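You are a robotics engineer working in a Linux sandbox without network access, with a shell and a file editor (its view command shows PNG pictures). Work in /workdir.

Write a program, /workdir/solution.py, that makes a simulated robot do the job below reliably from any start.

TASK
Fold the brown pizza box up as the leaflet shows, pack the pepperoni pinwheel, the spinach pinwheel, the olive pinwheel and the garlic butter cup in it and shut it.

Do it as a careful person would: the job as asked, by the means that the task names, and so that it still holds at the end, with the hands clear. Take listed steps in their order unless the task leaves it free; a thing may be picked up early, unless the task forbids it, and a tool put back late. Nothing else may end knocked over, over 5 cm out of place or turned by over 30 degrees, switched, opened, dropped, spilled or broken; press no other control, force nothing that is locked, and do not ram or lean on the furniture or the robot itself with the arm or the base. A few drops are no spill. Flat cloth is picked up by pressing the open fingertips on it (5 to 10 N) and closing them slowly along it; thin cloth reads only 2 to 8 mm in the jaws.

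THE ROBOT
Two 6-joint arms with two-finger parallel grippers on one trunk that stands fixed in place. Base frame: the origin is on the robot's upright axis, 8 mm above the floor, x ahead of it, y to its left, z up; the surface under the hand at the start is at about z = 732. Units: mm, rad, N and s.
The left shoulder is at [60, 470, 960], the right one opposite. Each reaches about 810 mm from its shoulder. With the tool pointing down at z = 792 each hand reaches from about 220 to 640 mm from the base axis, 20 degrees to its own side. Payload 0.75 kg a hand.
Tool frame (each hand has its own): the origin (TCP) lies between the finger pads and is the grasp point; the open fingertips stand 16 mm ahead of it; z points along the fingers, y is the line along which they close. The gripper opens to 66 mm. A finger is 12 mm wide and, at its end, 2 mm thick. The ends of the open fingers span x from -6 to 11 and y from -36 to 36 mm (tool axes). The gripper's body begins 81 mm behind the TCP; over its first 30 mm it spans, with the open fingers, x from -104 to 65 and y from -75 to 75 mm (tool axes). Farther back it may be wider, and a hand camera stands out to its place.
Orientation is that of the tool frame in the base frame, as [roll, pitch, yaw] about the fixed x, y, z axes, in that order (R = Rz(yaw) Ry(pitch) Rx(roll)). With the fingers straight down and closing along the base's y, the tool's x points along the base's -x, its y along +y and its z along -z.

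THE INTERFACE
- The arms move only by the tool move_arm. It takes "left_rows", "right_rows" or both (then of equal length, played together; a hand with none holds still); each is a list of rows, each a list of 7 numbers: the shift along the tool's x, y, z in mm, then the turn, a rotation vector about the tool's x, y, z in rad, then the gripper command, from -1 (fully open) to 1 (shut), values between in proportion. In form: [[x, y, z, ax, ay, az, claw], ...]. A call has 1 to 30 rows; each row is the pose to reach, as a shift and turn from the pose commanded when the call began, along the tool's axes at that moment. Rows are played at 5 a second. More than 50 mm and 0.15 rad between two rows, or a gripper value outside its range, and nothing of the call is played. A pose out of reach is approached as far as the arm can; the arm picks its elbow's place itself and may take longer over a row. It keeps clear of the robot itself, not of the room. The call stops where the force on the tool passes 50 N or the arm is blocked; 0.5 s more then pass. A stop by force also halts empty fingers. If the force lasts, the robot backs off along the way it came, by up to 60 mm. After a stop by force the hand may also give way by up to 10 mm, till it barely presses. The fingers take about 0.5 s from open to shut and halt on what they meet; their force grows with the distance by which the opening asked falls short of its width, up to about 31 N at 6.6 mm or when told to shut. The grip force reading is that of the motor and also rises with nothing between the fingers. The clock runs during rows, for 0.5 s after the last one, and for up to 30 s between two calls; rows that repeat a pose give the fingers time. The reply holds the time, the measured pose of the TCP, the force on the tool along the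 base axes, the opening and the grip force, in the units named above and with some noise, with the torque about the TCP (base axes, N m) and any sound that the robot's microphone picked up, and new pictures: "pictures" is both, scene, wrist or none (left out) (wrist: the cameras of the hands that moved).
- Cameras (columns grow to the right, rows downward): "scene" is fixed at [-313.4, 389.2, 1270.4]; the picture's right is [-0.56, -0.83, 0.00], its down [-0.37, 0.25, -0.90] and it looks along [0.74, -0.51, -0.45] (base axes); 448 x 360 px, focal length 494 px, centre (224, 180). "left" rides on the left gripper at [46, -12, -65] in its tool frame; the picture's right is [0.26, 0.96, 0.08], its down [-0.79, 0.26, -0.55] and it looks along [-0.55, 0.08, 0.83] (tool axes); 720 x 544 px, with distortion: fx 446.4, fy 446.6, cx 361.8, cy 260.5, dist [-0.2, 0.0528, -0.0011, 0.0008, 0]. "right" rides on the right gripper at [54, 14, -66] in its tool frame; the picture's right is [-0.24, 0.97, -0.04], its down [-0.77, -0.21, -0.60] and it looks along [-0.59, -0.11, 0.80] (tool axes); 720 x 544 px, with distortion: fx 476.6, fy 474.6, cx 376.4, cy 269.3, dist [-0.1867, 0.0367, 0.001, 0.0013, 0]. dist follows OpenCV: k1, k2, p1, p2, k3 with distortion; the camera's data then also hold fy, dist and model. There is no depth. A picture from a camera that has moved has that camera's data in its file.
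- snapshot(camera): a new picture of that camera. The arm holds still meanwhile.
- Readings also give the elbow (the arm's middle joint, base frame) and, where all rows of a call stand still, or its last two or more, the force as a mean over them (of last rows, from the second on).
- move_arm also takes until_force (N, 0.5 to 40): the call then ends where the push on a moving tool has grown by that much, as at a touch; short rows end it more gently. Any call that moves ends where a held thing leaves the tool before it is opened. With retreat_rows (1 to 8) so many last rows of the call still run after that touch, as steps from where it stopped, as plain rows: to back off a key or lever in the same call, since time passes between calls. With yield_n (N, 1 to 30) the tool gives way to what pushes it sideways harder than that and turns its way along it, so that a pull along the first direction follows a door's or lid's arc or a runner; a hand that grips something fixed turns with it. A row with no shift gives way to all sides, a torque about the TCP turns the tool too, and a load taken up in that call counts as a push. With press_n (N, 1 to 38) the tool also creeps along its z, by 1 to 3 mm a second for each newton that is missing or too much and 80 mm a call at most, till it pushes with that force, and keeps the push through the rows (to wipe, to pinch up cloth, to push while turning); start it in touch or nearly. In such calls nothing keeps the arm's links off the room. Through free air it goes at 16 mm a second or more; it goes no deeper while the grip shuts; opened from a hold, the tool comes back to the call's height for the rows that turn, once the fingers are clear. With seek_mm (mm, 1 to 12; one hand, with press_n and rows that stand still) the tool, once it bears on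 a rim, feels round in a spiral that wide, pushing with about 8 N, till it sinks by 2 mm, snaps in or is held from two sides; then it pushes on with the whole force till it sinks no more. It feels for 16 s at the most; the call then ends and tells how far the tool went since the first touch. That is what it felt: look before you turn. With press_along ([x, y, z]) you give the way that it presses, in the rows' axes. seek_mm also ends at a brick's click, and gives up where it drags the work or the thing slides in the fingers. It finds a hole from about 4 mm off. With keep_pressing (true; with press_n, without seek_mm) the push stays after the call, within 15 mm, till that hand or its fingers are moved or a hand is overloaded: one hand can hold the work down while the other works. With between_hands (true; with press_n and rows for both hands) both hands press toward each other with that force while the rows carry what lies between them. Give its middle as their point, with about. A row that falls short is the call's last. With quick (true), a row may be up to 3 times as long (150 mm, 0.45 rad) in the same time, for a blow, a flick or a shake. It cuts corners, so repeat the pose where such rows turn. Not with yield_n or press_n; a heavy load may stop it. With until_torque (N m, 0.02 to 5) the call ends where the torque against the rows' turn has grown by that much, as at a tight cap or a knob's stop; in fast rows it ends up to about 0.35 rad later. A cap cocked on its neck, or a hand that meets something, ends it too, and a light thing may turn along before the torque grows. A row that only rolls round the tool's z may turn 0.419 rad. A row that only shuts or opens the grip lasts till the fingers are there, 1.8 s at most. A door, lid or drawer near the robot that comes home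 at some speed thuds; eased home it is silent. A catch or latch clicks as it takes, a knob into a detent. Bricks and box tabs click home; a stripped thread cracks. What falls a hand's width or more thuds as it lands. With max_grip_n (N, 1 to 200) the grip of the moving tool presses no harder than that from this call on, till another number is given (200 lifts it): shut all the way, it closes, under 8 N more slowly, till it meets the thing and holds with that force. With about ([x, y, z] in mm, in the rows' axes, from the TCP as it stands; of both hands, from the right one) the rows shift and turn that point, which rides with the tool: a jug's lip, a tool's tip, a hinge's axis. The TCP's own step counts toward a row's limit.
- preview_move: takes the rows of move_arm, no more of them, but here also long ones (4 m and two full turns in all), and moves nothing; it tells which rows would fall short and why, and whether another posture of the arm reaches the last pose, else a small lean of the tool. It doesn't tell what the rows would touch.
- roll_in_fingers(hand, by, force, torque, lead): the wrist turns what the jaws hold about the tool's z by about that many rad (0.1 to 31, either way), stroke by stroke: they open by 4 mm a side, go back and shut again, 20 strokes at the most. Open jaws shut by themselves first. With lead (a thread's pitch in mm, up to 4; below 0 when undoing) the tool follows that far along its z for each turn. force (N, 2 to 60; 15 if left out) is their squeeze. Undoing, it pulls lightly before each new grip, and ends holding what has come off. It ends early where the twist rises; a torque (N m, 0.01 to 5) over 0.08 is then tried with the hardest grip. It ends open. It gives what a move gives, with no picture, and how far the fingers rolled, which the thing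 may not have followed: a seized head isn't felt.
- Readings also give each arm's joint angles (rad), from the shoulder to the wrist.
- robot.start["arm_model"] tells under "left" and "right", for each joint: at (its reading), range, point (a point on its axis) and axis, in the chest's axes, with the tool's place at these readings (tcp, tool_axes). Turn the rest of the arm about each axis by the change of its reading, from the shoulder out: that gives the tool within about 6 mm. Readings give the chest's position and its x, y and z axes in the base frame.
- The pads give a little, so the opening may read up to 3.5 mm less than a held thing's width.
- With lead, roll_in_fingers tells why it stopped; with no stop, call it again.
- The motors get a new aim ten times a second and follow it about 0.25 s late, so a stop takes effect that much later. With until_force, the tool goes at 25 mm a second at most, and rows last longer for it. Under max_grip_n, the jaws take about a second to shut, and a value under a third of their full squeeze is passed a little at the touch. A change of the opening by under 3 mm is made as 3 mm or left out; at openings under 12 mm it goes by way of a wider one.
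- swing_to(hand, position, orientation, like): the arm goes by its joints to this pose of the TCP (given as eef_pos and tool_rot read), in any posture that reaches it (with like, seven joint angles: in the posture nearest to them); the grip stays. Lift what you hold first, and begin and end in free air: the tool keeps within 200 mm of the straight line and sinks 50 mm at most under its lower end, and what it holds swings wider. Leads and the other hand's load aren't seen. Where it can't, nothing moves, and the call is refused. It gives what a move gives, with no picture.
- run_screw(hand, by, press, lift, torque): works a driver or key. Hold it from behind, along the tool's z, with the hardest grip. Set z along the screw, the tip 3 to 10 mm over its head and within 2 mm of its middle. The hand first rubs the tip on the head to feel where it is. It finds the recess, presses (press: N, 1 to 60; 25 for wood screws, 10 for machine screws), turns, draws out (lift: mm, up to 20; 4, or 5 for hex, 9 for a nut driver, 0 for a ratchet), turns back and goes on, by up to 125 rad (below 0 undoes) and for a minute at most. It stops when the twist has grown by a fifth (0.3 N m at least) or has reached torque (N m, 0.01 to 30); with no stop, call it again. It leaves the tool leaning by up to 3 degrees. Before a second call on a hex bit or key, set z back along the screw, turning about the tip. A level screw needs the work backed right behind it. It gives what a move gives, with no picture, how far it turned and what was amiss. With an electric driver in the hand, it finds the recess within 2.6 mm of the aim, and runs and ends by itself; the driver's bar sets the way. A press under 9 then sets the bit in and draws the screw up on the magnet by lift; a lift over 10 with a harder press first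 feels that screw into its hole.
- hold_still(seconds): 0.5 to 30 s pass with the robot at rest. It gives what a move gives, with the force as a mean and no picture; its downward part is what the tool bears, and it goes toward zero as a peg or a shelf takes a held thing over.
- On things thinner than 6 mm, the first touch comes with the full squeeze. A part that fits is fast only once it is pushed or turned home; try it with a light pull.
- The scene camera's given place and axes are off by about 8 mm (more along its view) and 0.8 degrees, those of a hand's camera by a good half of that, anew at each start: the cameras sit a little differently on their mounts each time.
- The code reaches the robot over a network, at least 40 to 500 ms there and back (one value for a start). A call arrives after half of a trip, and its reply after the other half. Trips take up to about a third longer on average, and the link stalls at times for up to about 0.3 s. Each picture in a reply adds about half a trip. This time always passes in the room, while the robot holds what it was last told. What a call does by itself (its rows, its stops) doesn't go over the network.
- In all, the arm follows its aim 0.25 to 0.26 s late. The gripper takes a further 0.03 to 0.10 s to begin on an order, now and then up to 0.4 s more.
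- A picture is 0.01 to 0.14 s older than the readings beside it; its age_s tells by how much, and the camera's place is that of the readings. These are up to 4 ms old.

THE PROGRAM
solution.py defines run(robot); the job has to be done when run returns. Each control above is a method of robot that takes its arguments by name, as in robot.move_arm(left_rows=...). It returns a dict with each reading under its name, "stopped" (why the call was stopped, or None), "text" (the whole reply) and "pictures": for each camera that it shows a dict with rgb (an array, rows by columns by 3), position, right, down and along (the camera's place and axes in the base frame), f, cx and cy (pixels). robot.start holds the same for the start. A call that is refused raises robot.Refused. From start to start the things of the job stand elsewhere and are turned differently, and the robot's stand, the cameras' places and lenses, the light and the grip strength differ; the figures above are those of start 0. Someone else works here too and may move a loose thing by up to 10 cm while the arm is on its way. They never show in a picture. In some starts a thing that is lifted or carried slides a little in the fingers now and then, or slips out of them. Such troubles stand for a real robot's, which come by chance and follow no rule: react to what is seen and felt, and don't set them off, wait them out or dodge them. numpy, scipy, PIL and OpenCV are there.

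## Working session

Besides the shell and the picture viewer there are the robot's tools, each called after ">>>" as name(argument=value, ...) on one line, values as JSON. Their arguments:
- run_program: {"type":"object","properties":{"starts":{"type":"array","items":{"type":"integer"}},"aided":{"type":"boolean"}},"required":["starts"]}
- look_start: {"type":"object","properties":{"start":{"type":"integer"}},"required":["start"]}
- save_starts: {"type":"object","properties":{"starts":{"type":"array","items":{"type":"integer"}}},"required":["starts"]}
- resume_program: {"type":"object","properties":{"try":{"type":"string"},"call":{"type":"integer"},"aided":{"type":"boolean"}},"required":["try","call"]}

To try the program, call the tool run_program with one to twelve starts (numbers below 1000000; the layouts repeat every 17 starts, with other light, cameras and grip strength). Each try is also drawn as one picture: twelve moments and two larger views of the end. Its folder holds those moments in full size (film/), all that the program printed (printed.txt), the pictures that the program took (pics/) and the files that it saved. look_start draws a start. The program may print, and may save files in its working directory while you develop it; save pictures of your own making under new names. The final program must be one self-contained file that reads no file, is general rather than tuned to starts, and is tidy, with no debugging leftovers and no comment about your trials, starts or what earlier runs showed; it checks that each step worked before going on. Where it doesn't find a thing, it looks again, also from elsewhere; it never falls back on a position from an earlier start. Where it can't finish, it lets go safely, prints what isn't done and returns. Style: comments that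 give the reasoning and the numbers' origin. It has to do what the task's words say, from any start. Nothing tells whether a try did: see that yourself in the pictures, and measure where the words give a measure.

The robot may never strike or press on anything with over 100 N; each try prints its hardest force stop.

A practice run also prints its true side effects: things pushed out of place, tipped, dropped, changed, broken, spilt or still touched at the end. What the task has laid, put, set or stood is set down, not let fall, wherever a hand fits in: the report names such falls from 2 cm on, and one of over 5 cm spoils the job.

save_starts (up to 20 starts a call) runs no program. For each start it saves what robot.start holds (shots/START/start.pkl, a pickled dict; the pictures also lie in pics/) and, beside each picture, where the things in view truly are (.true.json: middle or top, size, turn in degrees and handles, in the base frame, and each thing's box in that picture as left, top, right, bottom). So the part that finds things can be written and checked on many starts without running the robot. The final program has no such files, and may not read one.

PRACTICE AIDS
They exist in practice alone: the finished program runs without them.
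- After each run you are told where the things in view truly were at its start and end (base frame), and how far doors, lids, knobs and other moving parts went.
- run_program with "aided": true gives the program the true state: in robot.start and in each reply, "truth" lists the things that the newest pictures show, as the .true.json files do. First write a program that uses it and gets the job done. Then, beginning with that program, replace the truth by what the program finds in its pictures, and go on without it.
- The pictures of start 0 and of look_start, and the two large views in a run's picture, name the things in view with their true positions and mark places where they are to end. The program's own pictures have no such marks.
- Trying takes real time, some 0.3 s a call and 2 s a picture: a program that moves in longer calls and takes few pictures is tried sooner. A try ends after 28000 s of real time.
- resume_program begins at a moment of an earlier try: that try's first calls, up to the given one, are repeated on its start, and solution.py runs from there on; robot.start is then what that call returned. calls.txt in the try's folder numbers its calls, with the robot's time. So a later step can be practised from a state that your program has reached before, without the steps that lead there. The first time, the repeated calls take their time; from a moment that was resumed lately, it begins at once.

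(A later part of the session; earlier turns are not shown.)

```bash
cd /workdir && cat src/75_fold.py
```

```text
# --------------------------------------------------------------------------- bending one crease

SET = 0.6  # a crease held for 8 s keeps this share of its angle; under about 13 degrees it keeps none
LIFTED = 9  # from this angle on, a fingertip fits under a panel's edge


class Bender(Slider):
    """Lifts a panel off the table and bends its crease, while the other hand holds the box."""

    def crease(self, name, along):
        """A frame on a crease: x points out along the unfolded panel, z to where it folds."""
        panel = PANELS[name]
        out = np.cross(Z, panel.axis)
        axes = np.column_stack([out, np.cross(Z, out), Z])
        return self.box.panel(panel.parent) @ frame(axes, panel.point + np.abs(panel.axis) * along)

    def scoop(self, name, along, camera_side, lean=12):
        """A function that gives the pose with the outer fingertip at (out, up) from a crease."""
        crease = self.crease(name, along)
        axes = leaning(crease[:3, 0], lean, self.box.pose[:3, :3] @ camera_side)
        side = OPEN / 2 * np.sign(axes[:, 1] @ crease[:3, 0])
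        return lambda out, up: tip_at(apply(crease, (out, 0, up)), axes, side)

    def prise_up(self, arm, name, length, along, camera_side, to, forces):
        """Lifts the edge of a panel that lies flat, `length` from its crease; tells if one of the forces did it."""
        for force in forces:
            self.play(self.over(arm, self.scoop(name, along, camera_side)(length, 0)))
            self.look([arm])
            if self.walk_under(arm, self.crease(name, along), length, camera_side, to, force):
                return True
        return False

    def walk_under(self, arm, crease, length, camera_side, to, force):
        """Gets the outer fingertip under a panel's edge and lifts it to an angle.

        The tip is too blunt to be wedged in, and friction alone lifts the edge only a little. So one
        corner of the tip presses against the edge and takes it up by 4 mm; the hand then tilts till the
        other corner is below the card, and turns that corner in under it.
        """
        axes, outward, aside = crease[:3, :3], crease[:3, 0], self.box.pose[:3, :3] @ camera_side
        holder = self.other(arm)

        def at(angle, lean, tilt, yaw, off=0 * X):
            slopes = np.tan(np.radians((lean, tilt, yaw)))
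            tool = pointing(slopes[1] * aside - slopes[0] * outward - Z, aside - slopes[2] * outward)
            edge = apply(crease, turn(-Y, angle) @ (length, 0, -HALF_CARD) + off)
            return tip_at(edge - 5 * tool[:, 0], tool, OPEN / 2 * np.sign(tool[:, 1] @ outward))

        def brace(newtons):  # the holding arm is soft too, and would be pushed along with the box
            return Way(holder).stay(3).stay(5, push=holder.push * Z + newtons * outward)

        # Lean, tilt and yaw of the hand: across the tip's 10 mm, 15 degrees make 2.6 mm, a little over its thickness.
        corner, stepped, under = (10, -6, 14), (10, 15, 14), (16, 15, -5)
        beside = at(0, *corner, (7 + self.overhang, 0, 14))
        way = self.over(arm, beside).line(beside)
        self.play(way.line(at(0, *corner, 7 * X), 30).stay(2, push=-8 * Z))
        crease = shift(arm.felt_height) @ crease
        way = Way(arm).line(at(0, *corner), 15).stay(5, push=axes @ (-force, 0, -8))
        way.line(at(0, *corner, Z), 1, push=-force * outward)  # slowly, or the arm springs up from the table
        self.play(way.line(at(0, *corner, 3.7 * Z), 5, push=axes @ (-force, 0, 1)), brace(force - 3))
        self.play(Way(arm).line(at(0, *stepped, 4 * Z), 15).stay(2).line(at(0, *under, 4.5 * Z), 15))
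        # With no edge to push against, the finger has gone on inward. It cannot slip over a folded flap.
        if arm.lag @ outward > 9 and self.box.angles["flap"] < 45:
            self.play(Way(arm).by(20 * Z, 30, push=0 * Z), brace(0))
            return False
        crease = shift(-np.clip(arm.lag @ outward, 0, 6) * outward) @ crease  # the box may have crept away
        way = Way(arm).stay(2, push=axes @ (-8, 0, 1))
        for angle in np.linspace(np.degrees(7 / length), to, 8):
            way.line(at(angle, *under), 6 + angle / 3, push=axes @ turn(-Y, angle) @ (-8, 0, 3))
        self.play(way, brace(4))
        return True

    def touching(self, name, angle, pose, hull):
        """Moves a pose along a panel's normal till a finger just touches its outer face."""
        panel = self.box.folded({name: angle}).panel(name)
        local = apply(inverse(panel) @ pose, hull)
        depth = local[PANELS[name].outside_by(local) < 0, 2].max(initial=local[:4, 2].max())
        pose = shift(-(depth + HALF_CARD) * panel[:3, 2]) @ pose
        return pose @ shift(-max(0, self.table + 3 - apply(pose, hull)[:, 2].min()) * Z)

    def bend(self, arm, name, at, radius, to, force, most, opening=OPEN, dwell=8):
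        """Pushes a panel round its crease, keeps it there till the crease has set, and lets it back.

        The push begins with `force` and grows up to `most` for as long as the finger falls short.
        """
        axes, begin = self.crease(name, 0)[:3, :3], self.box.angles[name]
        hull = finger_hull(np.sign(at(radius, 0)[:3, 1] @ axes @ (1, 0, -1)), opening, 1)

        def pose(angle):
            return self.touching(name, angle, at(radius * cos(angle), radius * sin(angle)), hull)

        def off(angle):
            return shift(12 * unit(axes @ turn(-Y, angle) @ -Z * LEVEL)) @ pose(angle)

        way = self.over(arm, off(begin), opening, 70).line(off(begin)).stay(1)
        for angle in np.linspace(begin, to, int(abs(to - begin) / 8) + 2):
            inward = 2 * force * max(0, 1 - angle / 60)  # this keeps the finger under a low panel
            way.line(pose(angle), 50, push=axes @ turn(-Y, angle) @ (-inward, 0, force))
        self.play(way, max_grip_n=FULL_GRIP)
        normal, until = axes @ turn(-Y, to) @ Z, self.rig.reply["clock"] + dwell
        while self.rig.reply["clock"] < until:
            force = np.clip(force + 0.8 * arm.lag @ normal, 0, most)  # 0.8 N/mm is about the arm's stiffness
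            self.play(Way(arm).stay(2, push=force * normal))
        way, rest = Way(arm), max(begin, SET * to)
        for angle in np.linspace(to, rest - 8, 5)[1:]:
            way.line(pose(angle), 60, push=0 * Z)
        self.play(way.line(off(rest - 8)).line(self.lifted(way.end, 75)))
        self.box.angles[name] = rest

    def straighten(self, arm, kind, along, camera_side, to):
        """A crease's friction leaves a wall 8 degrees of play; this nudges both of a kind to the inner end of it."""
        for name in ("far " + kind, "near " + kind):
            at = self.scoop(name, along, camera_side, -10)
            self.play(self.over(arm, at(20, 60), height=105))
            self.bend(arm, name, at, 38 if kind == "side" else 30, to, 2, 3, dwell=1)

    def raise_panel(self, arm, name, length, alongs, camera_side, to, most, goal):
        """Prises a panel up and bends it, harder and farther each time, till it is seen to rest at the goal.

        `alongs` are the places along the crease for prising and for bending.
        """
        bends = 0
        for force in (11.5, 13, 14.5) * 3:
            short = goal - self.box.angles[name]
            if short < 2 + bends:
                return
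            outward, views = self.crease(name, 0)[:3, 0], []
            if self.box.angles[name] < LIFTED:
                self.box.angles[name] = 0
                self.prise_up(arm, name, length, alongs[0], camera_side, 50, [force])
                self.rig.wait(3)
                self.play(Way(arm).by(26 * outward, 30, push=0 * Z))
            else:
                to, bends = min(to + (bends > 0) * min(short / SET, 8), 164), bends + 1
                self.bend(arm, name, self.scoop(name, alongs[1], camera_side), length - 11, to, 4, most, dwell=13)
                views.append(self.cameras[arm].look())
                self.play(Way(arm).by(30 * Z - 45 * outward + 25 * arm.side * Y).stay(1))
                self.box.angles.update(dict.fromkeys(hanging_on([name])[1:], -7))  # a side's ears get bent back
            self.look([arm], {name: (0, 120)}, views=views)
        raise Failed(f"the {name} does not stand up")


# --------------------------------------------------------------------------- the leaflet's folds

class Folder(Bender):
    """Folds the box. Each crease is bent to the angle at which it is to rest, divided by SET."""

    def raise_side(self, name):
        """From 135 degrees on a side's ears bear on the flat walls and have to give, hence up to 24 N."""
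        self.move_box(name)
        self.hold(self.right, -25 if name == "far side" else 15, -12)
        self.raise_panel(self.left, name, SIDE_EDGE - SIDE, (45, 82), -Y, to=147, most=24, goal=83)

    def fold_ear(self, name):
        """An ear has to rest about square, or it jams the wall that comes up behind it."""
        arm, held_at, to, least = (self.left, -32, 152, 82) if "front" in name else (self.right, 21, 159, 89)
        side, opening = 1 if "far" in name else -1, 32  # so the idle finger passes between the ears' ends
        self.move_box(name)
        self.hold(self.other(arm), -27 * side, held_at, force=12)
        behind = self.box.pose[:3, 1] * arm.side
        camera_side = -behind - 0.06 * X * (name == "near back ear")  # there the wrist is near its stop

        def at(out, up):
            # A push high on the ear would tip the side in, so the hand leans away and touches it 14 mm up.
            crease = self.crease(name, side * (SIDE + 14))
            outside = unit(crease[:3, :3] @ (up, 0, -out))
            axes = leaning((outside + 0.5 * behind) * LEVEL, 14, camera_side)
            return tip_at(apply(crease, (out, 0, up)), axes, -opening / 2 * np.sign(axes[:, 1] @ crease[:3, 2]))

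        for more in (0, 3, 6):
            if self.box.angles[name] > least - more / 2:
                return
            self.bend(arm, name, at, 45, to + more, 1, 2, opening)
            self.box.angles[PANELS[name].parent] = 78  # the side gives way a little
            self.look([arm], {name: (-36, 120)})
        if self.box.angles[name] < least - 4:
            raise Failed(f"the {name} does not stay folded")

    def front_stands(self):
        """Whether the front wall rests high enough to be rolled over, as seen from before it."""
        held, before = self.box.pose, self.scoop("front", 0, -X, 38)(140, 80)
        self.play(self.over(self.left, before, height=115).line(before))
        self.look([self.left], {"front": (0, 90)})
        if norm((self.box.pose - held)[:3, 3]) < 6:  # from here the wall's angle can pass for so small a shift
            self.box.pose = held
        return self.box.angles["front"] > 35

    def raise_front(self):
        """Lifted by its edge, the front's three creases share the angle and none of them sets.

        So the finger goes on under it at once, to the outer wall, and pushes that against the ears.
        """
        arm, is_flat = self.left, self.box.angles["front"] < LIFTED
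        if is_flat:
            self.box.angles["front"] = 0
            self.move_box("front")
        self.hold(self.right, 0, -19)
        if is_flat and not self.prise_up(arm, "front", INNER_EDGE - FRONT, 0, -X, 17, (11, 12.5, 14, 15.5)):
            raise Failed("the finger keeps slipping off the front wall")
        at, inward = self.scoop("front", 0, -X, 38), -self.box.pose[:3, 1]
        way = Way(arm) if is_flat else self.over(arm, at(125, 8)).line(at(125, 8)).line(at(95, 8), 40)
        way.line(at(99 * cos(32), 99 * sin(32)), 35, push=inward)
        # The tip goes in low while the edge rides up the finger; dragged along the inner wall, it would curl it over.
        for out, up in ((68, 7), (34, 8), (30, 24)):
            way.line(at(out, up), 50).stay(1)
        self.play(way.line(at(18, 36), 40, push=3 * inward).line(at(HALF_CARD, 40), 40, push=5 * inward))
        self.rig.wait(8)
        self.play(Way(arm).line(at(60, 60), 70, push=0 * Z).line(at(140, 80)))
        if not self.front_stands():
            raise Failed("the front wall does not stay up")

    def astride(self, out, up, opening, lean):
        """The left hand astride the front wall, with its inner fingertip at (out, up) from the wall's foot."""
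        crease = self.crease("front", 30)
        axes = leaning(crease[:3, 0], lean, -self.box.pose[:3, 0])
        return tip_at(apply(crease, (out, 0, up)), axes, -opening / 2 * np.sign(axes[:, 1] @ crease[:3, 0]))

    def roll_over(self):
        """The inner finger rolls the inner wall over the ears and down; then the jaws pinch both walls together."""
        arm = self.left
        if not self.right.push.any():
            self.hold(self.right, 0, -19)
        self.straighten(arm, "side", 74, -Y, 94)  # leaning out, they hold the ears' ends up in the inner wall's way
        # The wall is first pushed upright: by its upper half, or from below once that has been bent over.
        if self.box.angles["top"] + self.box.angles["inner"] < 60:
            if not self.front_stands():  # the ears may have caught on it
                self.raise_front()
            path = [(86 * cos(angle), 86 * sin(angle), 46, 15) for angle in (35, 50, 60, 70, 80, 90)]
        else:
            path = [(out - OPEN * cos(38), up + OPEN * sin(38), OPEN, 38)
                    for out, up in ((90, 24), (32, 24), (18, 36), (4, 44))]
        before, outward = self.astride(100, *path[0][1:]), self.box.pose[:3, 1]
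        way = self.over(arm, before, path[0][2], 115).line(before)
        for point in path:
            way.line(self.astride(*point), 50)
        self.play(way, max_grip_n=FULL_GRIP)
        self.box.angles.update(front=58, top=50, inner=20)  # where it would spring back to
        # The finger goes round the inner crease, which ends 7 mm in and 51 mm up. It pushes close to that
        # crease, so that the outer one bends too, and waits half way for both to set.
        for angle, radius in ((60, 32), (40, 26), (20, 22), (0, 22), (-20, 28), (-40, 36)):
            out = -7 - radius * cos(angle) - HALF_CARD * sin(-angle)
            up = 51 + (radius + 3 * (angle > 0)) * sin(angle) + HALF_CARD * cos(angle)
            lean = np.interp(angle, (-50, 0), (0, 15))
            opening = (6 - out) / cos(lean) if angle < 0 else 44  # the outer finger backs the wall, with play
            push = np.interp(angle, (0, 60), (7, 3)) * (-sin(angle) * outward - cos(angle) * Z)
            way = Way(arm).line(self.astride(out, up, opening, lean), 15, opening, push)
            self.play(way.stay(15 if angle == 0 else 1))
        self.play(Way(self.right).stay(2, push=0 * Z).by(65 * Z - 20 * Y).by(-50 * Y))
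        # Only a pinch at the inner wall's lower edge has the lever to drag its tabs over the floor.
        self.play(Way(arm).line(self.astride(-27, 3, 30, -7), 20, 30, -5 * Z).stay(10))
        self.play(Way(arm).stay(1, push=0 * Z).line(self.astride(-3.5, 6, 0, -5), 15, 0).stay(2))
        if arm.gap < 5:  # that is a single layer of card
            self.box.angles.update(front=40, top=0, inner=0)
            raise Failed("the inner wall does not roll over")
        self.box.angles.update(front=89, top=76, inner=102)  # the tabs stand on the floor and hold its top up

    def lock_tabs(self):
        """The right hand presses on the wall's top while the left eases its pinch, till the tabs click home."""
        # The pinch has drawn the wall to the middle of the jaws.
        self.box = self.box.slid(0, apply(inverse(self.box.pose) @ self.left.pose(), TIP)[1] - (FRONT - 3), 0)
        spot = self.box.pose @ tip_at((-70, FRONT - 5, 54), leaning(-X - 0.22 * Y, 29, -Y))
        outward = self.box.pose[:3, 1]
        self.play(self.over(self.right, shift(-130 * outward) @ spot, 0, 85))
        for _ in range(3):
            self.play(Way(self.right).line(shift(30 * Z) @ spot).stay(1).line(shift(12 * Z) @ spot, 40)
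                      .line(spot, 20).stay(4, push=-12 * Z))
            if self.right.lag[2] < 8:
                break
            spot = shift(5 * np.sign(self.right.lag @ outward) * outward) @ spot  # it slipped off the wall
            self.play(Way(self.right).stay(2, push=0 * Z).by(30 * Z))
        # The pinch takes the tabs past their slots; they drop in as the inner wall springs back.
        for force in (18, 25, 31, 31):
            self.play(Way(self.right).stay(6, push=-force * Z).stay(20), Way(self.left).stay(1), max_grip_n=9)
            self.play(Way(self.left).stay(1, opening=14).stay(8), max_grip_n=FULL_GRIP)
            if self.rig.clicked:
                break
            self.play(Way(self.left).stay(1, opening=0).stay(3))
        self.play(Way(self.left).line(self.astride(-22, 18, 36, 0), 30, 36), Way(self.right).stay(4, push=-24 * Z))
        self.rig.wait(4)
        self.play(Way(self.right).stay(4, push=0 * Z).by(30 * Z).stay(1).by(-130 * Y))
        self.play(Way(self.left).line(self.astride(-36, 18, OPEN, 8), 30, OPEN))
        if not self.rig.clicked:  # a wall that has sprung open in the jaws would lift the box with them
            self.play(self.pressing(self.right, self.holding(self.right, 0, -19), 12))
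        self.play(Way(self.left).by(90 * Z, 50))
        self.play(self.away(self.left))
        if not self.rig.clicked:
            raise Failed("the tabs do not click into their slots")

    def finish_front(self):
        if not self.rig.clicked:
            self.roll_over()
            self.lock_tabs()
        self.box.angles.update({name: LOCKED for name in PANELS
                                if name.endswith(("side", "front ear", "front", "top", "inner"))})

    @property
    def lid_slope(self):
        return self.box.angles["back"] + self.box.angles["lid"]

    def raise_back(self, dwell):
        """Lifts the lid by its far end till the back wall stands, and lets it back to where it rests."""
        arm, is_flat = self.right, self.box.angles["flap"] < 45
        length, lift = (BACK - FLAP_EDGE, 16) if is_flat else (BACK - FLAP + HALF_CARD, 28)
        self.lay_lid()
        if not self.prise_up(arm, "back", length, 0, -X, np.degrees(lift / length), (9, 10.5, 12, 13.5)):
            raise Failed("the finger keeps slipping off the lid")
        # A folded flap lets the lid ride up the finger. Drawn out again, the tip would lodge in the flap's crease.
        tips = apply(inverse(self.crease("back", 0)) @ arm.pose(), [TIP + side * OPEN / 2 * Y for side in (1, -1)])
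        length = min(length, norm(tips).max() + 5)
        # Below 20 degrees the lid's edge would jam on the finger, so only then does that lie flatter and slide in.
        at, way = self.scoop("back", 0, -X, 38), Way(arm)
        for angle, radius, lean in ((13, length - 6, 38), (24, length - 12, 46), (34, 208, 44)):
            way.line(self.scoop("back", 0, -X, lean)(radius * cos(angle), radius * sin(angle)), 35, push=0 * Z).stay(1)
        for angle in range(42, 99, 8):
            way.line(at(208 * cos(angle), 208 * sin(angle)), 70)
        self.play(way.line(at(-45, 200), 50))
        self.rig.wait(dwell)
        way = Way(arm)
        for angle, radius in ((85, 208), (70, 208), (55, 208), (40, 212), (36, 300)):
            way.line(at(radius * cos(angle), radius * sin(angle)))
        self.play(way)
        self.box.angles.update(back=36, lid=2)  # less than SET gives, for the lid's weight
        self.look_from_above({"back": (0, 60), "lid": (0, 60)})
        if self.lid_slope < 2 * LIFTED:
            raise Failed("the back wall and the lid do not stay up")

    def lay_lid(self):
        """Presses a raised lid back on the table with the inner finger, till its crease has given in."""
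        if not self.left.push.any():
            self.hold(self.left, 0, 0)
        if self.lid_slope > LIFTED:
            poses, radius = [], 225 if self.box.angles["flap"] < 45 else 205  # short of the flap
            for angle in np.linspace(55, 0, 8):
                lean = angle / 4 - 4
                out, up = radius * cos(angle) + OPEN * cos(lean), radius * sin(angle) - OPEN * sin(lean) + 2
                poses.append(self.scoop("back", 0, -X, lean)(out, up))
            way = self.away(self.right, shift(50 * Z) @ poses[0])
            for pose in poses:
                way.line(pose, 70)
            self.play(way.stay(2, push=-4 * Z))
            self.rig.wait(15)
            self.play(Way(self.right).stay(2, push=0 * Z).by(80 * Z))
        self.box.angles.update(back=0, lid=0)

    def crease_back(self):
        """Folds the back wall up; then lays the lid down again, as only the table can back its wings and flap."""
        if self.lid_slope < 2 * LIFTED:
            self.move_box("far wing")
            self.raise_back(1)
        self.lay_lid()

    def fold_wing(self, name):
        """A wing has to rest about square to pass inside its side."""
        self.move_box(name)
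        self.hold(self.left, -25 if name == "far wing" else 15, -192, lean=26)
        self.raise_panel(self.right, name, WING_EDGE - WING, (-262, -298), Y, to=154, most=14, goal=89)

    def fold_flap(self):
        """The flap is left short of square: it then springs against the front wall, which keeps the lid shut."""
        self.move_box("flap")
        self.hold(self.left, 10, -184, lean=28)
        self.raise_panel(self.right, "flap", FLAP - FLAP_EDGE, (0, -50), -X, to=122, most=8, goal=69)

    def open_lid(self):
        if self.lid_slope < LIFTED:
            self.move_box("lid")
            self.lay_lid()
            self.straighten(self.right, "wing", -280, Y, 100)  # a finger may have brushed them
        self.raise_back(8)
        self.play(self.away(self.left))

    def shut(self):
        """The right hand swings the lid over and down; the left keeps the box from sliding and tucks the flap in."""
        arm, forward = self.right, self.box.pose[:3, 1]
        back, lid, flap = (self.box.angles[name] for name in ("back", "lid", "flap"))

        def guide(out, up):  # both left fingertips, from the front wall's foot
            return self.box.pose @ tip_at((0, FRONT + out, up), leaning(Y, 42, -Y)) @ shift(-5 * X)

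        def on_flap(angle):
            panel = Box(shift(-FRONT * Y)).folded({"back": 90, "lid": 70, "flap": angle}).panel("flap")
            return guide(*apply(panel, (0, FLAP - 27, -HALF_CARD))[1:])

        def on_lid(back, lid, along=56):
            point = apply(self.box.folded({"back": back, "lid": lid}).panel("lid"), (0, LID - along, -HALF_CARD))
            lean = np.interp(back + lid, (95, 130, 161, 180), (50, 38, 36, 20))  # the hand stays behind the lid
            return tip_at(point, leaning(-forward, lean, -self.box.pose[:3, 0]), OPEN / 2)

        self.play(self.over(self.left, guide(8, 42)).line(guide(8, 42), 40).line(guide(3, 42), 30))
        behind = shift(10 * Z - 25 * forward) @ on_lid(back - 6, lid, 215)
        self.play(self.away(arm, shift(50 * Z - 20 * forward) @ behind).line(behind).stay(2), max_grip_n=FULL_GRIP)
        # The back wall has to stand before the lid bends over, or the wings land on the back ears.
        # So the finger moves in close to the lid's crease as soon as there is room.
        way, nearest = Way(arm).line(on_lid(back - 6, lid, 190)), np.interp(lid, (15, 40), (56, 10))
        for part in np.linspace(0, 1, 8):
            angles = back + (90 - back) * part, lid + 16 * part
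            way.line(on_lid(*angles, np.interp(sum(angles), (45, 70, 82, 102), (165, 150, 130, nearest))), 40)
        for angle in np.linspace(lid + 16, 71, 4)[1:]:
            way.line(on_lid(90, angle), 30, push=-1.5 * Z)
        self.box.angles.update(back=90, lid=70)
        self.play(way.stay(2))
        if norm(arm.lag) > 12:  # a free lid holds the finger back by under 5 mm
            raise Failed("the wings do not pass inside the box")
        # At 70 degrees the flap's edge is still over the front wall. It is pushed in, and led down behind the wall.
        way = Way(self.left).line(guide(28, 50)).line(guide(28, 110)).stay(1)
        for angle in np.linspace(flap - 25, 108, 5):
            way.line(on_flap(angle), 25, push=-3 * forward * (angle > flap))
        self.play(way, Way(arm).stay(len(way.steps) - 4).stay(3, push=3 * forward - 1.5 * Z))
        self.play(Way(arm).line(on_lid(90, 82, 58), 6, push=3 * forward - 3 * Z),
                  Way(self.left).line(guide(-15, 63), 7).stay(4))
        way = Way(self.left).line(guide(14, 65), 40, push=0 * Z).stay(1)
        self.play(way.line(guide(10, 42)).line(guide(3, 42), 30), Way(arm).stay(2, push=-3 * Z))
        self.box.angles.update({name: LOCKED for name in PANELS if not name.endswith(("floor", "tab"))})
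        self.play(Way(arm).line(on_lid(90, 90, 60), 12).stay(5, push=3 * forward - 12 * Z))
        self.rig.wait(15)
        self.play(Way(arm).stay(3, push=0 * Z).by(30 * Z - 10 * forward, 10))
        self.play(*(self.away(arm) for arm in self.arms))
        self.rig.wait(20)  # a lid that is going to creep open has done so by then
        self.look_from_above({"back": (45, 91), "lid": (30, 96)})
        if min(self.box.angles["back"], self.box.angles["lid"]) < 84:
            raise Failed("the lid does not stay shut")
```

```bash
cd /workdir && ls runs | grep -E '^06[0-7]' && for r in runs/06[0-7]*; do echo "== $r"; grep -E -i 'grip|gap' $r/printed.txt | cut -c1-170 | head -34; done | head -260
```

```text
060_start128
061_start128
062_start128
063_start128
064_start128
065_start128
066_start128
067_start128
== runs/060_start128
STEP griptest call 33
[47 113s] P griptest:1776 l[170. 317.   0.] d[-2.3  2.9 -2.2] F[-8.  5.  2.] g66/0.1 | 334 -162 737 yaw -7  
[175 286s] P griptest:1792 l[174. 316.  72.] d[ 1.7  1.7 -0.3] F[-1. -0. -4.] g66/0.0 | 334 -162 737 yaw -7  
[182 298s] P griptest:1776 l[ 98. 307.   2.] d[-0.2  0.9  0.2] F[-0.  1.  2.] g66/0.0 | 334 -162 737 yaw -7  
[337 507s] P griptest:1792 l[ 98. 306.  72.] d[-0.1 -0.3 -0.4] F[-0.  1. -4.] g66/0.1 | 334 -162 737 yaw -7  
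[339 509s] DONE griptest | 334 -162 737 yaw -7  
== runs/061_start128
STEP griptest2 call 33
[47 112s] P griptest2:1800 l[ 96. 307.   2.] d[-1.7  1.3 -0.7] F[-3.  3.  2.] g66/0.1 | 334 -162 737 yaw -7  
[58 130s] P griptest2:1810 l[ 97. 306.  63.] d[-0.4 -0.   0.4] F[-0.  0. -4.] g52/0.0 | 334 -162 737 yaw -7  
[59 132s] P griptest2:1810 l[ 97. 307.  64.] d[-0.9  0.9  1.7] F[-7.  6.  1.] g52/0.2 | 334 -162 737 yaw -7  
[60 134s] P griptest2:1810 l[ 98. 306.   4.] d[0.  0.1 1.3] F[0. 0. 2.] g52/0.0 | 334 -162 737 yaw -7  
[66 144s] P griptest2:1810 l[ 97. 307.  63.] d[-0.7  0.4  0.4] F[ 0.  2. -4.] g49/1.8 | 334 -162 737 yaw -7  
[67 146s] P griptest2:1810 l[ 98. 307.  63.] d[-0.1  1.3  0.6] F[-7.  5.  2.] g49/1.1 | 334 -162 737 yaw -7  
[68 148s] P griptest2:1810 l[ 97. 307.   4.] d[-0.4  0.6  1.3] F[ 0. -0.  2.] g49/1.9 | 334 -162 737 yaw -7  
[79 164s] P griptest2:1810 l[ 97. 306.  61.] d[-1.1 -0.1 -1.4] F[-1. -0. -4.] g48/1.6 | 334 -162 737 yaw -7  
[80 167s] P griptest2:1810 l[ 97. 307.  64.] d[-1.1  1.1  1.5] F[-7.  6. -1.] g48/2.0 | 334 -162 737 yaw -7  
[81 169s] P griptest2:1810 l[ 96. 307.   2.] d[-1.4  1.  -0.1] F[-4.  3.  5.] g48/1.8 | 334 -162 737 yaw -7  
[165 304s] P griptest2:1816 l[ 99. 306.  72.] d[ 0.7 -0.1  0.1] F[-1.  1. -3.] g66/0.0 | 334 -162 737 yaw -7  
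[172 316s] P griptest2:1800 l[  1. 256.   3.] d[-1.1  0.1  0.9] F[-0.  1.  2.] g66/0.0 | 334 -162 737 yaw -7  
[192 346s] P griptest2:1810 l[  0. 255.  63.] d[-1.9 -0.6  0.5] F[ 0. -0. -4.] g48/1.1 | 334 -162 737 yaw -7  
[193 349s] P griptest2:1810 l[  2. 258.  62.] d[-0.5  2.8 -0.3] F[-5.  6.  1.] g48/1.3 | 334 -162 737 yaw -7  
[194 351s] P griptest2:1810 l[  2. 256.   4.] d[-0.5  0.3  1.2] F[ 2. -1.  2.] g48/1.7 | 334 -162 737 yaw -7  
[200 360s] P griptest2:1810 l[  2. 256.  62.] d[-0.7  0.1 -0.3] F[ 0.  1. -4.] g48/2.1 | 334 -162 737 yaw -7  
[201 363s] P griptest2:1810 l[  3. 256.  62.] d[ 0.4  0.5 -0.1] F[-5.  6. -0.] g48/1.9 | 334 -162 737 yaw -7  
[202 365s] P griptest2:1810 l[  2. 255.   3.] d[-0.1 -0.1  0.6] F[ 1. -0.  2.] g48/1.7 | 334 -162 737 yaw -7  
[208 374s] P griptest2:1810 l[  0. 256.  62.] d[-1.9  0.2 -0.1] F[ 0. -0. -4.] g47/1.8 | 334 -162 737 yaw -7  
[209 376s] P griptest2:1810 l[  1. 256.  62.] d[-1.9  0.7 -0.2] F[-5.  6.  0.] g47/2.0 | 334 -162 737 yaw -7  
[210 379s] P griptest2:1810 l[  2. 255.   3.] d[ 0.  -0.6  0.8] F[ 1. -2.  2.] g47/1.7 | 334 -162 737 yaw -7  
[319 548s] P griptest2:1816 l[  2. 253.  71.] d[-0.1 -2.  -1.7] F[-1.  0. -4.] g66/0.1 | 334 -162 737 yaw -7  
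[321 550s] DONE griptest2 | 334 -162 737 yaw -7  
== runs/062_start128
STEP griptest3 call 33
[47 112s] P griptest3:1824 l[ 96. 307.   1.] d[-1.7  1.1 -1.3] F[-2.  2.  2.] g66/0.0 | 334 -162 737 yaw -7  
[232 364s] P griptest3:1834 l[ 98. 306.  71.] d[ 0.4 -0.4 -1.3] F[-0.  0. -3.] g66/0.1 | 334 -162 737 yaw -7  
[240 377s] P griptest3:1824 l[  2. 254.   3.] d[-0.9 -1.2  0.4] F[-0. -1.  2.] g66/0.1 | 334 -162 737 yaw -7  
[424 623s] P griptest3:1834 l[  1. 255.  73.] d[-1.3 -0.7  0.8] F[ 0. -0. -3.] g66/0.0 | 334 -162 737 yaw -7  
[432 636s] P griptest3:1824 l[ -6. 361.   3.] d[0.4 1.3 0.8] F[ 0. -0.  2.] g66/0.1 | 334 -162 737 yaw -7  
[614 879s] P griptest3:1834 l[ -5. 361.  69.] d[ 1.2  1.4 -2.9] F[-0.  1. -5.] g66/0.1 | 334 -162 737 yaw -7  
[617 882s] DONE griptest3 | 334 -162 737 yaw -7  
== runs/063_start128
STEP griptest4 call 33
[47 112s] P griptest4:1842 l[ 96. 307.   1.] d[-1.8  1.1 -1.2] F[-2.  2.  4.] g66/0.1 | 334 -162 737 yaw -7  
[96 234s] P griptest4:1848 l[ 98. 306.  71.] d[-0.1 -0.3 -1.5] F[ 0.  0. -4.] g64/0.0 | 334 -162 737 yaw -7  
[103 246s] P griptest4:1842 l[  2. 255.   3.] d[-0.5 -0.4  0.2] F[-0.  0.  2.] g64/0.0 | 334 -162 737 yaw -7  
[152 370s] P griptest4:1848 l[  2. 254.  71.] d[-1.1 -1.2 -1.1] F[-1.  0. -4.] g63/0.1 | 334 -162 737 yaw -7  
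[159 382s] P griptest4:1842 l[ -7. 361.   3.] d[-0.9  1.6  0.2] F[-1.  0.  3.] g66/0.1 | 334 -162 737 yaw -7  
[208 499s] P griptest4:1848 l[ -5. 361.  71.] d[ 1.2  1.4 -0.8] F[-0.  1. -3.] g64/0.1 | 334 -162 737 yaw -7  
[210 500s] DONE griptest4 | 334 -162 737 yaw -7  
== runs/064_start128
STEP griptest5 call 33
[47 112s] P griptest5:1855 l[ 96. 307.   1.] d[-2.   0.8 -1. ] F[-3.  2.  2.] g66/0.1 | 334 -162 737 yaw -7  
[142 255s] P griptest5:1862 l[ 97. 306.  73.] d[-1.  -0.1  0.4] F[-1.  0. -3.] g66/0.0 | 334 -162 737 yaw -7  
[149 268s] P griptest5:1855 l[  3. 255.   3.] d[-0.1 -0.5  0.5] F[ 1. -2.  2.] g66/0.0 | 334 -162 737 yaw -7  
[217 385s] P griptest5:1862 l[  1. 255.  71.] d[-1.8 -0.1 -0.9] F[-1.  0. -4.] g66/0.1 | 334 -162 737 yaw -7  
[224 397s] P griptest5:1855 l[ -6. 361.   3.] d[0.6 1.6 0.2] F[-0. -1.  2.] g66/0.0 | 334 -162 737 yaw -7  
[291 536s] P griptest5:1862 l[ -6. 361.  73.] d[0.3 1.4 0.6] F[-1.  0. -4.] g66/0.0 | 334 -162 737 yaw -7  
[293 538s] DONE griptest5 | 334 -162 737 yaw -7  
== runs/065_start128
STEP griptest6 call 33
[47 112s] P griptest6:1887 l[ -8. 360.   1.] d[-2.1  0.6 -1.2] F[-1.  0.  2.] g66.0/0.0 | 334 -162 737 yaw -7  
[109 262s] P griptest6:1887 l[ 98. 307.   2.] d[1.  1.1 0.2] F[-0. -0.  1.] g66.0/0.1 | 334 -162 737 yaw -7  
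[184 445s] P griptest6:1887 l[171. 316.   0.] d[-1.8  2.2 -2.2] F[-5.  5.  2.] g65.5/0.1 | 334 -162 737 yaw -7  
[236 581s] P griptest6:1887 l[  2. 256.   3.] d[-0.6  0.3  0.3] F[ 0. -2.  2.] g66.0/0.1 | 334 -162 737 yaw -7  
[319 771s] DONE griptest6 | 334 -162 737 yaw -7  
== runs/066_start128
STEP griptest6 call 33
[47 112s] P griptest6:1888 l[ -9. 360.   1.] d[-2.8  1.  -1.2] F[-1.  1.  3.] g66.0/0.0 | 334 -162 737 yaw -7  
[380 677s] P griptest6:1888 l[ 98. 307.   4.] d[0.7 0.9 1.8] F[ 1. -1.  2.] g65.8/0.0 | 334 -162 737 yaw -7  
[485 866s] P griptest6:1888 l[172. 316.   1.] d[-0.4  2.  -1.2] F[-6.  4.  2.] g66.0/0.1 | 334 -162 737 yaw -7  
[560 1015s] P griptest6:1888 l[  2. 256.   3.] d[-0.3  0.7  0.5] F[1. 0. 2.] g65.6/0.0 | 334 -162 737 yaw -7  
[822 1457s] DONE griptest6 | 334 -162 737 yaw -7  
== runs/067_start128
STEP griptest7 call 33
[44 108s] P griptest7:1902 l[ 97. 306.   5.] d[-0.3  0.3  2.3] F[ 2. -2.  2.] g66.0/0.0 | 334 -162 737 yaw -7  
[75 212s] P griptest7:1908 l[ 97. 306.  72.] d[-0.9 -0.2 -0.5] F[-0.  0. -4.] g66.0/0.0 | 334 -162 737 yaw -7  
[79 220s] P griptest7:1902 l[  2. 255.   3.] d[-0.4 -0.   0.4] F[ 1. -0.  2.] g66.0/0.0 | 334 -162 737 yaw -7  
[114 348s] P griptest7:1908 l[  2. 254.  70.] d[-0.3 -1.7 -2. ] F[-1.  0. -4.] g65.8/0.0 | 334 -162 737 yaw -7  
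[118 356s] P griptest7:1902 l[ -5. 360.   2.] d[0.5 1.  0. ] F[ 0. -1.  2.] g65.8/0.0 | 334 -162 737 yaw -7  
[150 482s] P griptest7:1908 l[ -6. 360.  72.] d[-0.5  0.8 -0.2] F[-1.  1. -4.] g66.0/0.1 | 334 -162 737 yaw -7  
[152 483s] DONE griptest7 | 334 -162 737 yaw -7  
```

```bash
cd /workdir && cat mk && ls dev && sed -n 1,200p dev/exp.py
```

```text
#!/usr/bin/env python3
"""./mk step,from-to,... [run_prefix after_step] [-n] : builds the dev solution.py (optionally for resume_program); -n = no retries"""
import sys,glob,pickle,base64,ast,os,re
os.chdir('/workdir'); nr='-n' in sys.argv; A=[a for a in sys.argv if a!='-n']
src=''.join(open(f).read() for f in sorted(glob.glob('src/*.py'))+['dev/dbg.py','dev/dev.py','dev/exp.py'])
K=re.search(r"KEYS='(.*?)'",src)[1].split(); steps=[]
for a in A[1].split(','): steps+=K if a=='all' else K[K.index(a.split('-')[0]):K.index(a.split('-')[1])+1] if '-' in a else [a]
base,state=0,None
if len(A)>2:
    state=[]
    for r,k in zip(A[2::2],A[3::2]):
        d=glob.glob('runs/'+r.replace('_','*'))[0]; b,st=pickle.load(open(f'{d}/after_{k}.pkl','rb')); print('resume',d,b)
        t=float(re.search(r' (\d+)s\] DONE '+k+r'\b',open(d+'/printed.txt').read())[1]); state.append((t,b,k,base64.b64encode(pickle.dumps(st))))
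src+=f"\nBASE={base}\nSTATE={state!r}\nSTEPS={steps}\nNORETRY={nr}\n"
ast.parse(src); open('solution.py','w').write(src)
a1.py
a2.py
a3.py
a4.py
a5.py
a6.py
a7.py
base0.py
cal_tmp.py
cam0.py
col.pkl
dbg.py
dev.py
e1.py
e2.py
e3.py
e4.py
e5.py
ed.py
exp.py
exp_old.py
fit0.py
kin.py
lib.py
mosaic.py
r1.py
s5.py
sim2.py
stat1.py
survey_exp.py
t_back.py
t_bias.py
t_col.py
t_ear.py
t_err.py
t_fit.py
t_food.py
t_init.py
t_leaf.py
t_near.py
t_piece.py
t_prise.py
t_roll.py
t_track.py
t_wing.py
t_z.py
top.py
def rb(j):
    self=j; j.move_box("lid"); j.lay_lid()
    arm,length,lift=j.right,BACK-FLAP+HALF_CARD,28
    j.prise_up(arm,"back",length,0,-X,np.degrees(lift/length),(9,))
    for angle,radius,lean,speed in PATH:
        j.play(Way(arm).line(j.scoop("back",0,-X,lean)(radius*cos(angle),radius*sin(angle)),speed,push=0*Z).stay(1)); j.spy.snapshot(camera='right'); j.spy.say(f'EXP {angle} {radius}')
PATH=[(13,227.5,38,35),(24,221.5,38,35),(34,208,38,35)]+[(a,208,38,70) for a in range(42,99,8)]+[(102.7,205,38,50)]
def wedge(j):
    for lean in (20,0):
        a=j.right
        j.play(j.pressing(a,j.holding(a,18,-260,lean),8))
        for k in range(9):
            j.play(Way(a).by(5*Y,40).stay(2))
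            if norm(np.array(j.rig.reply['right_force']))>38: break
        j.rig.anchor(); j.play(j.away(a)); j.look_from_above()
```

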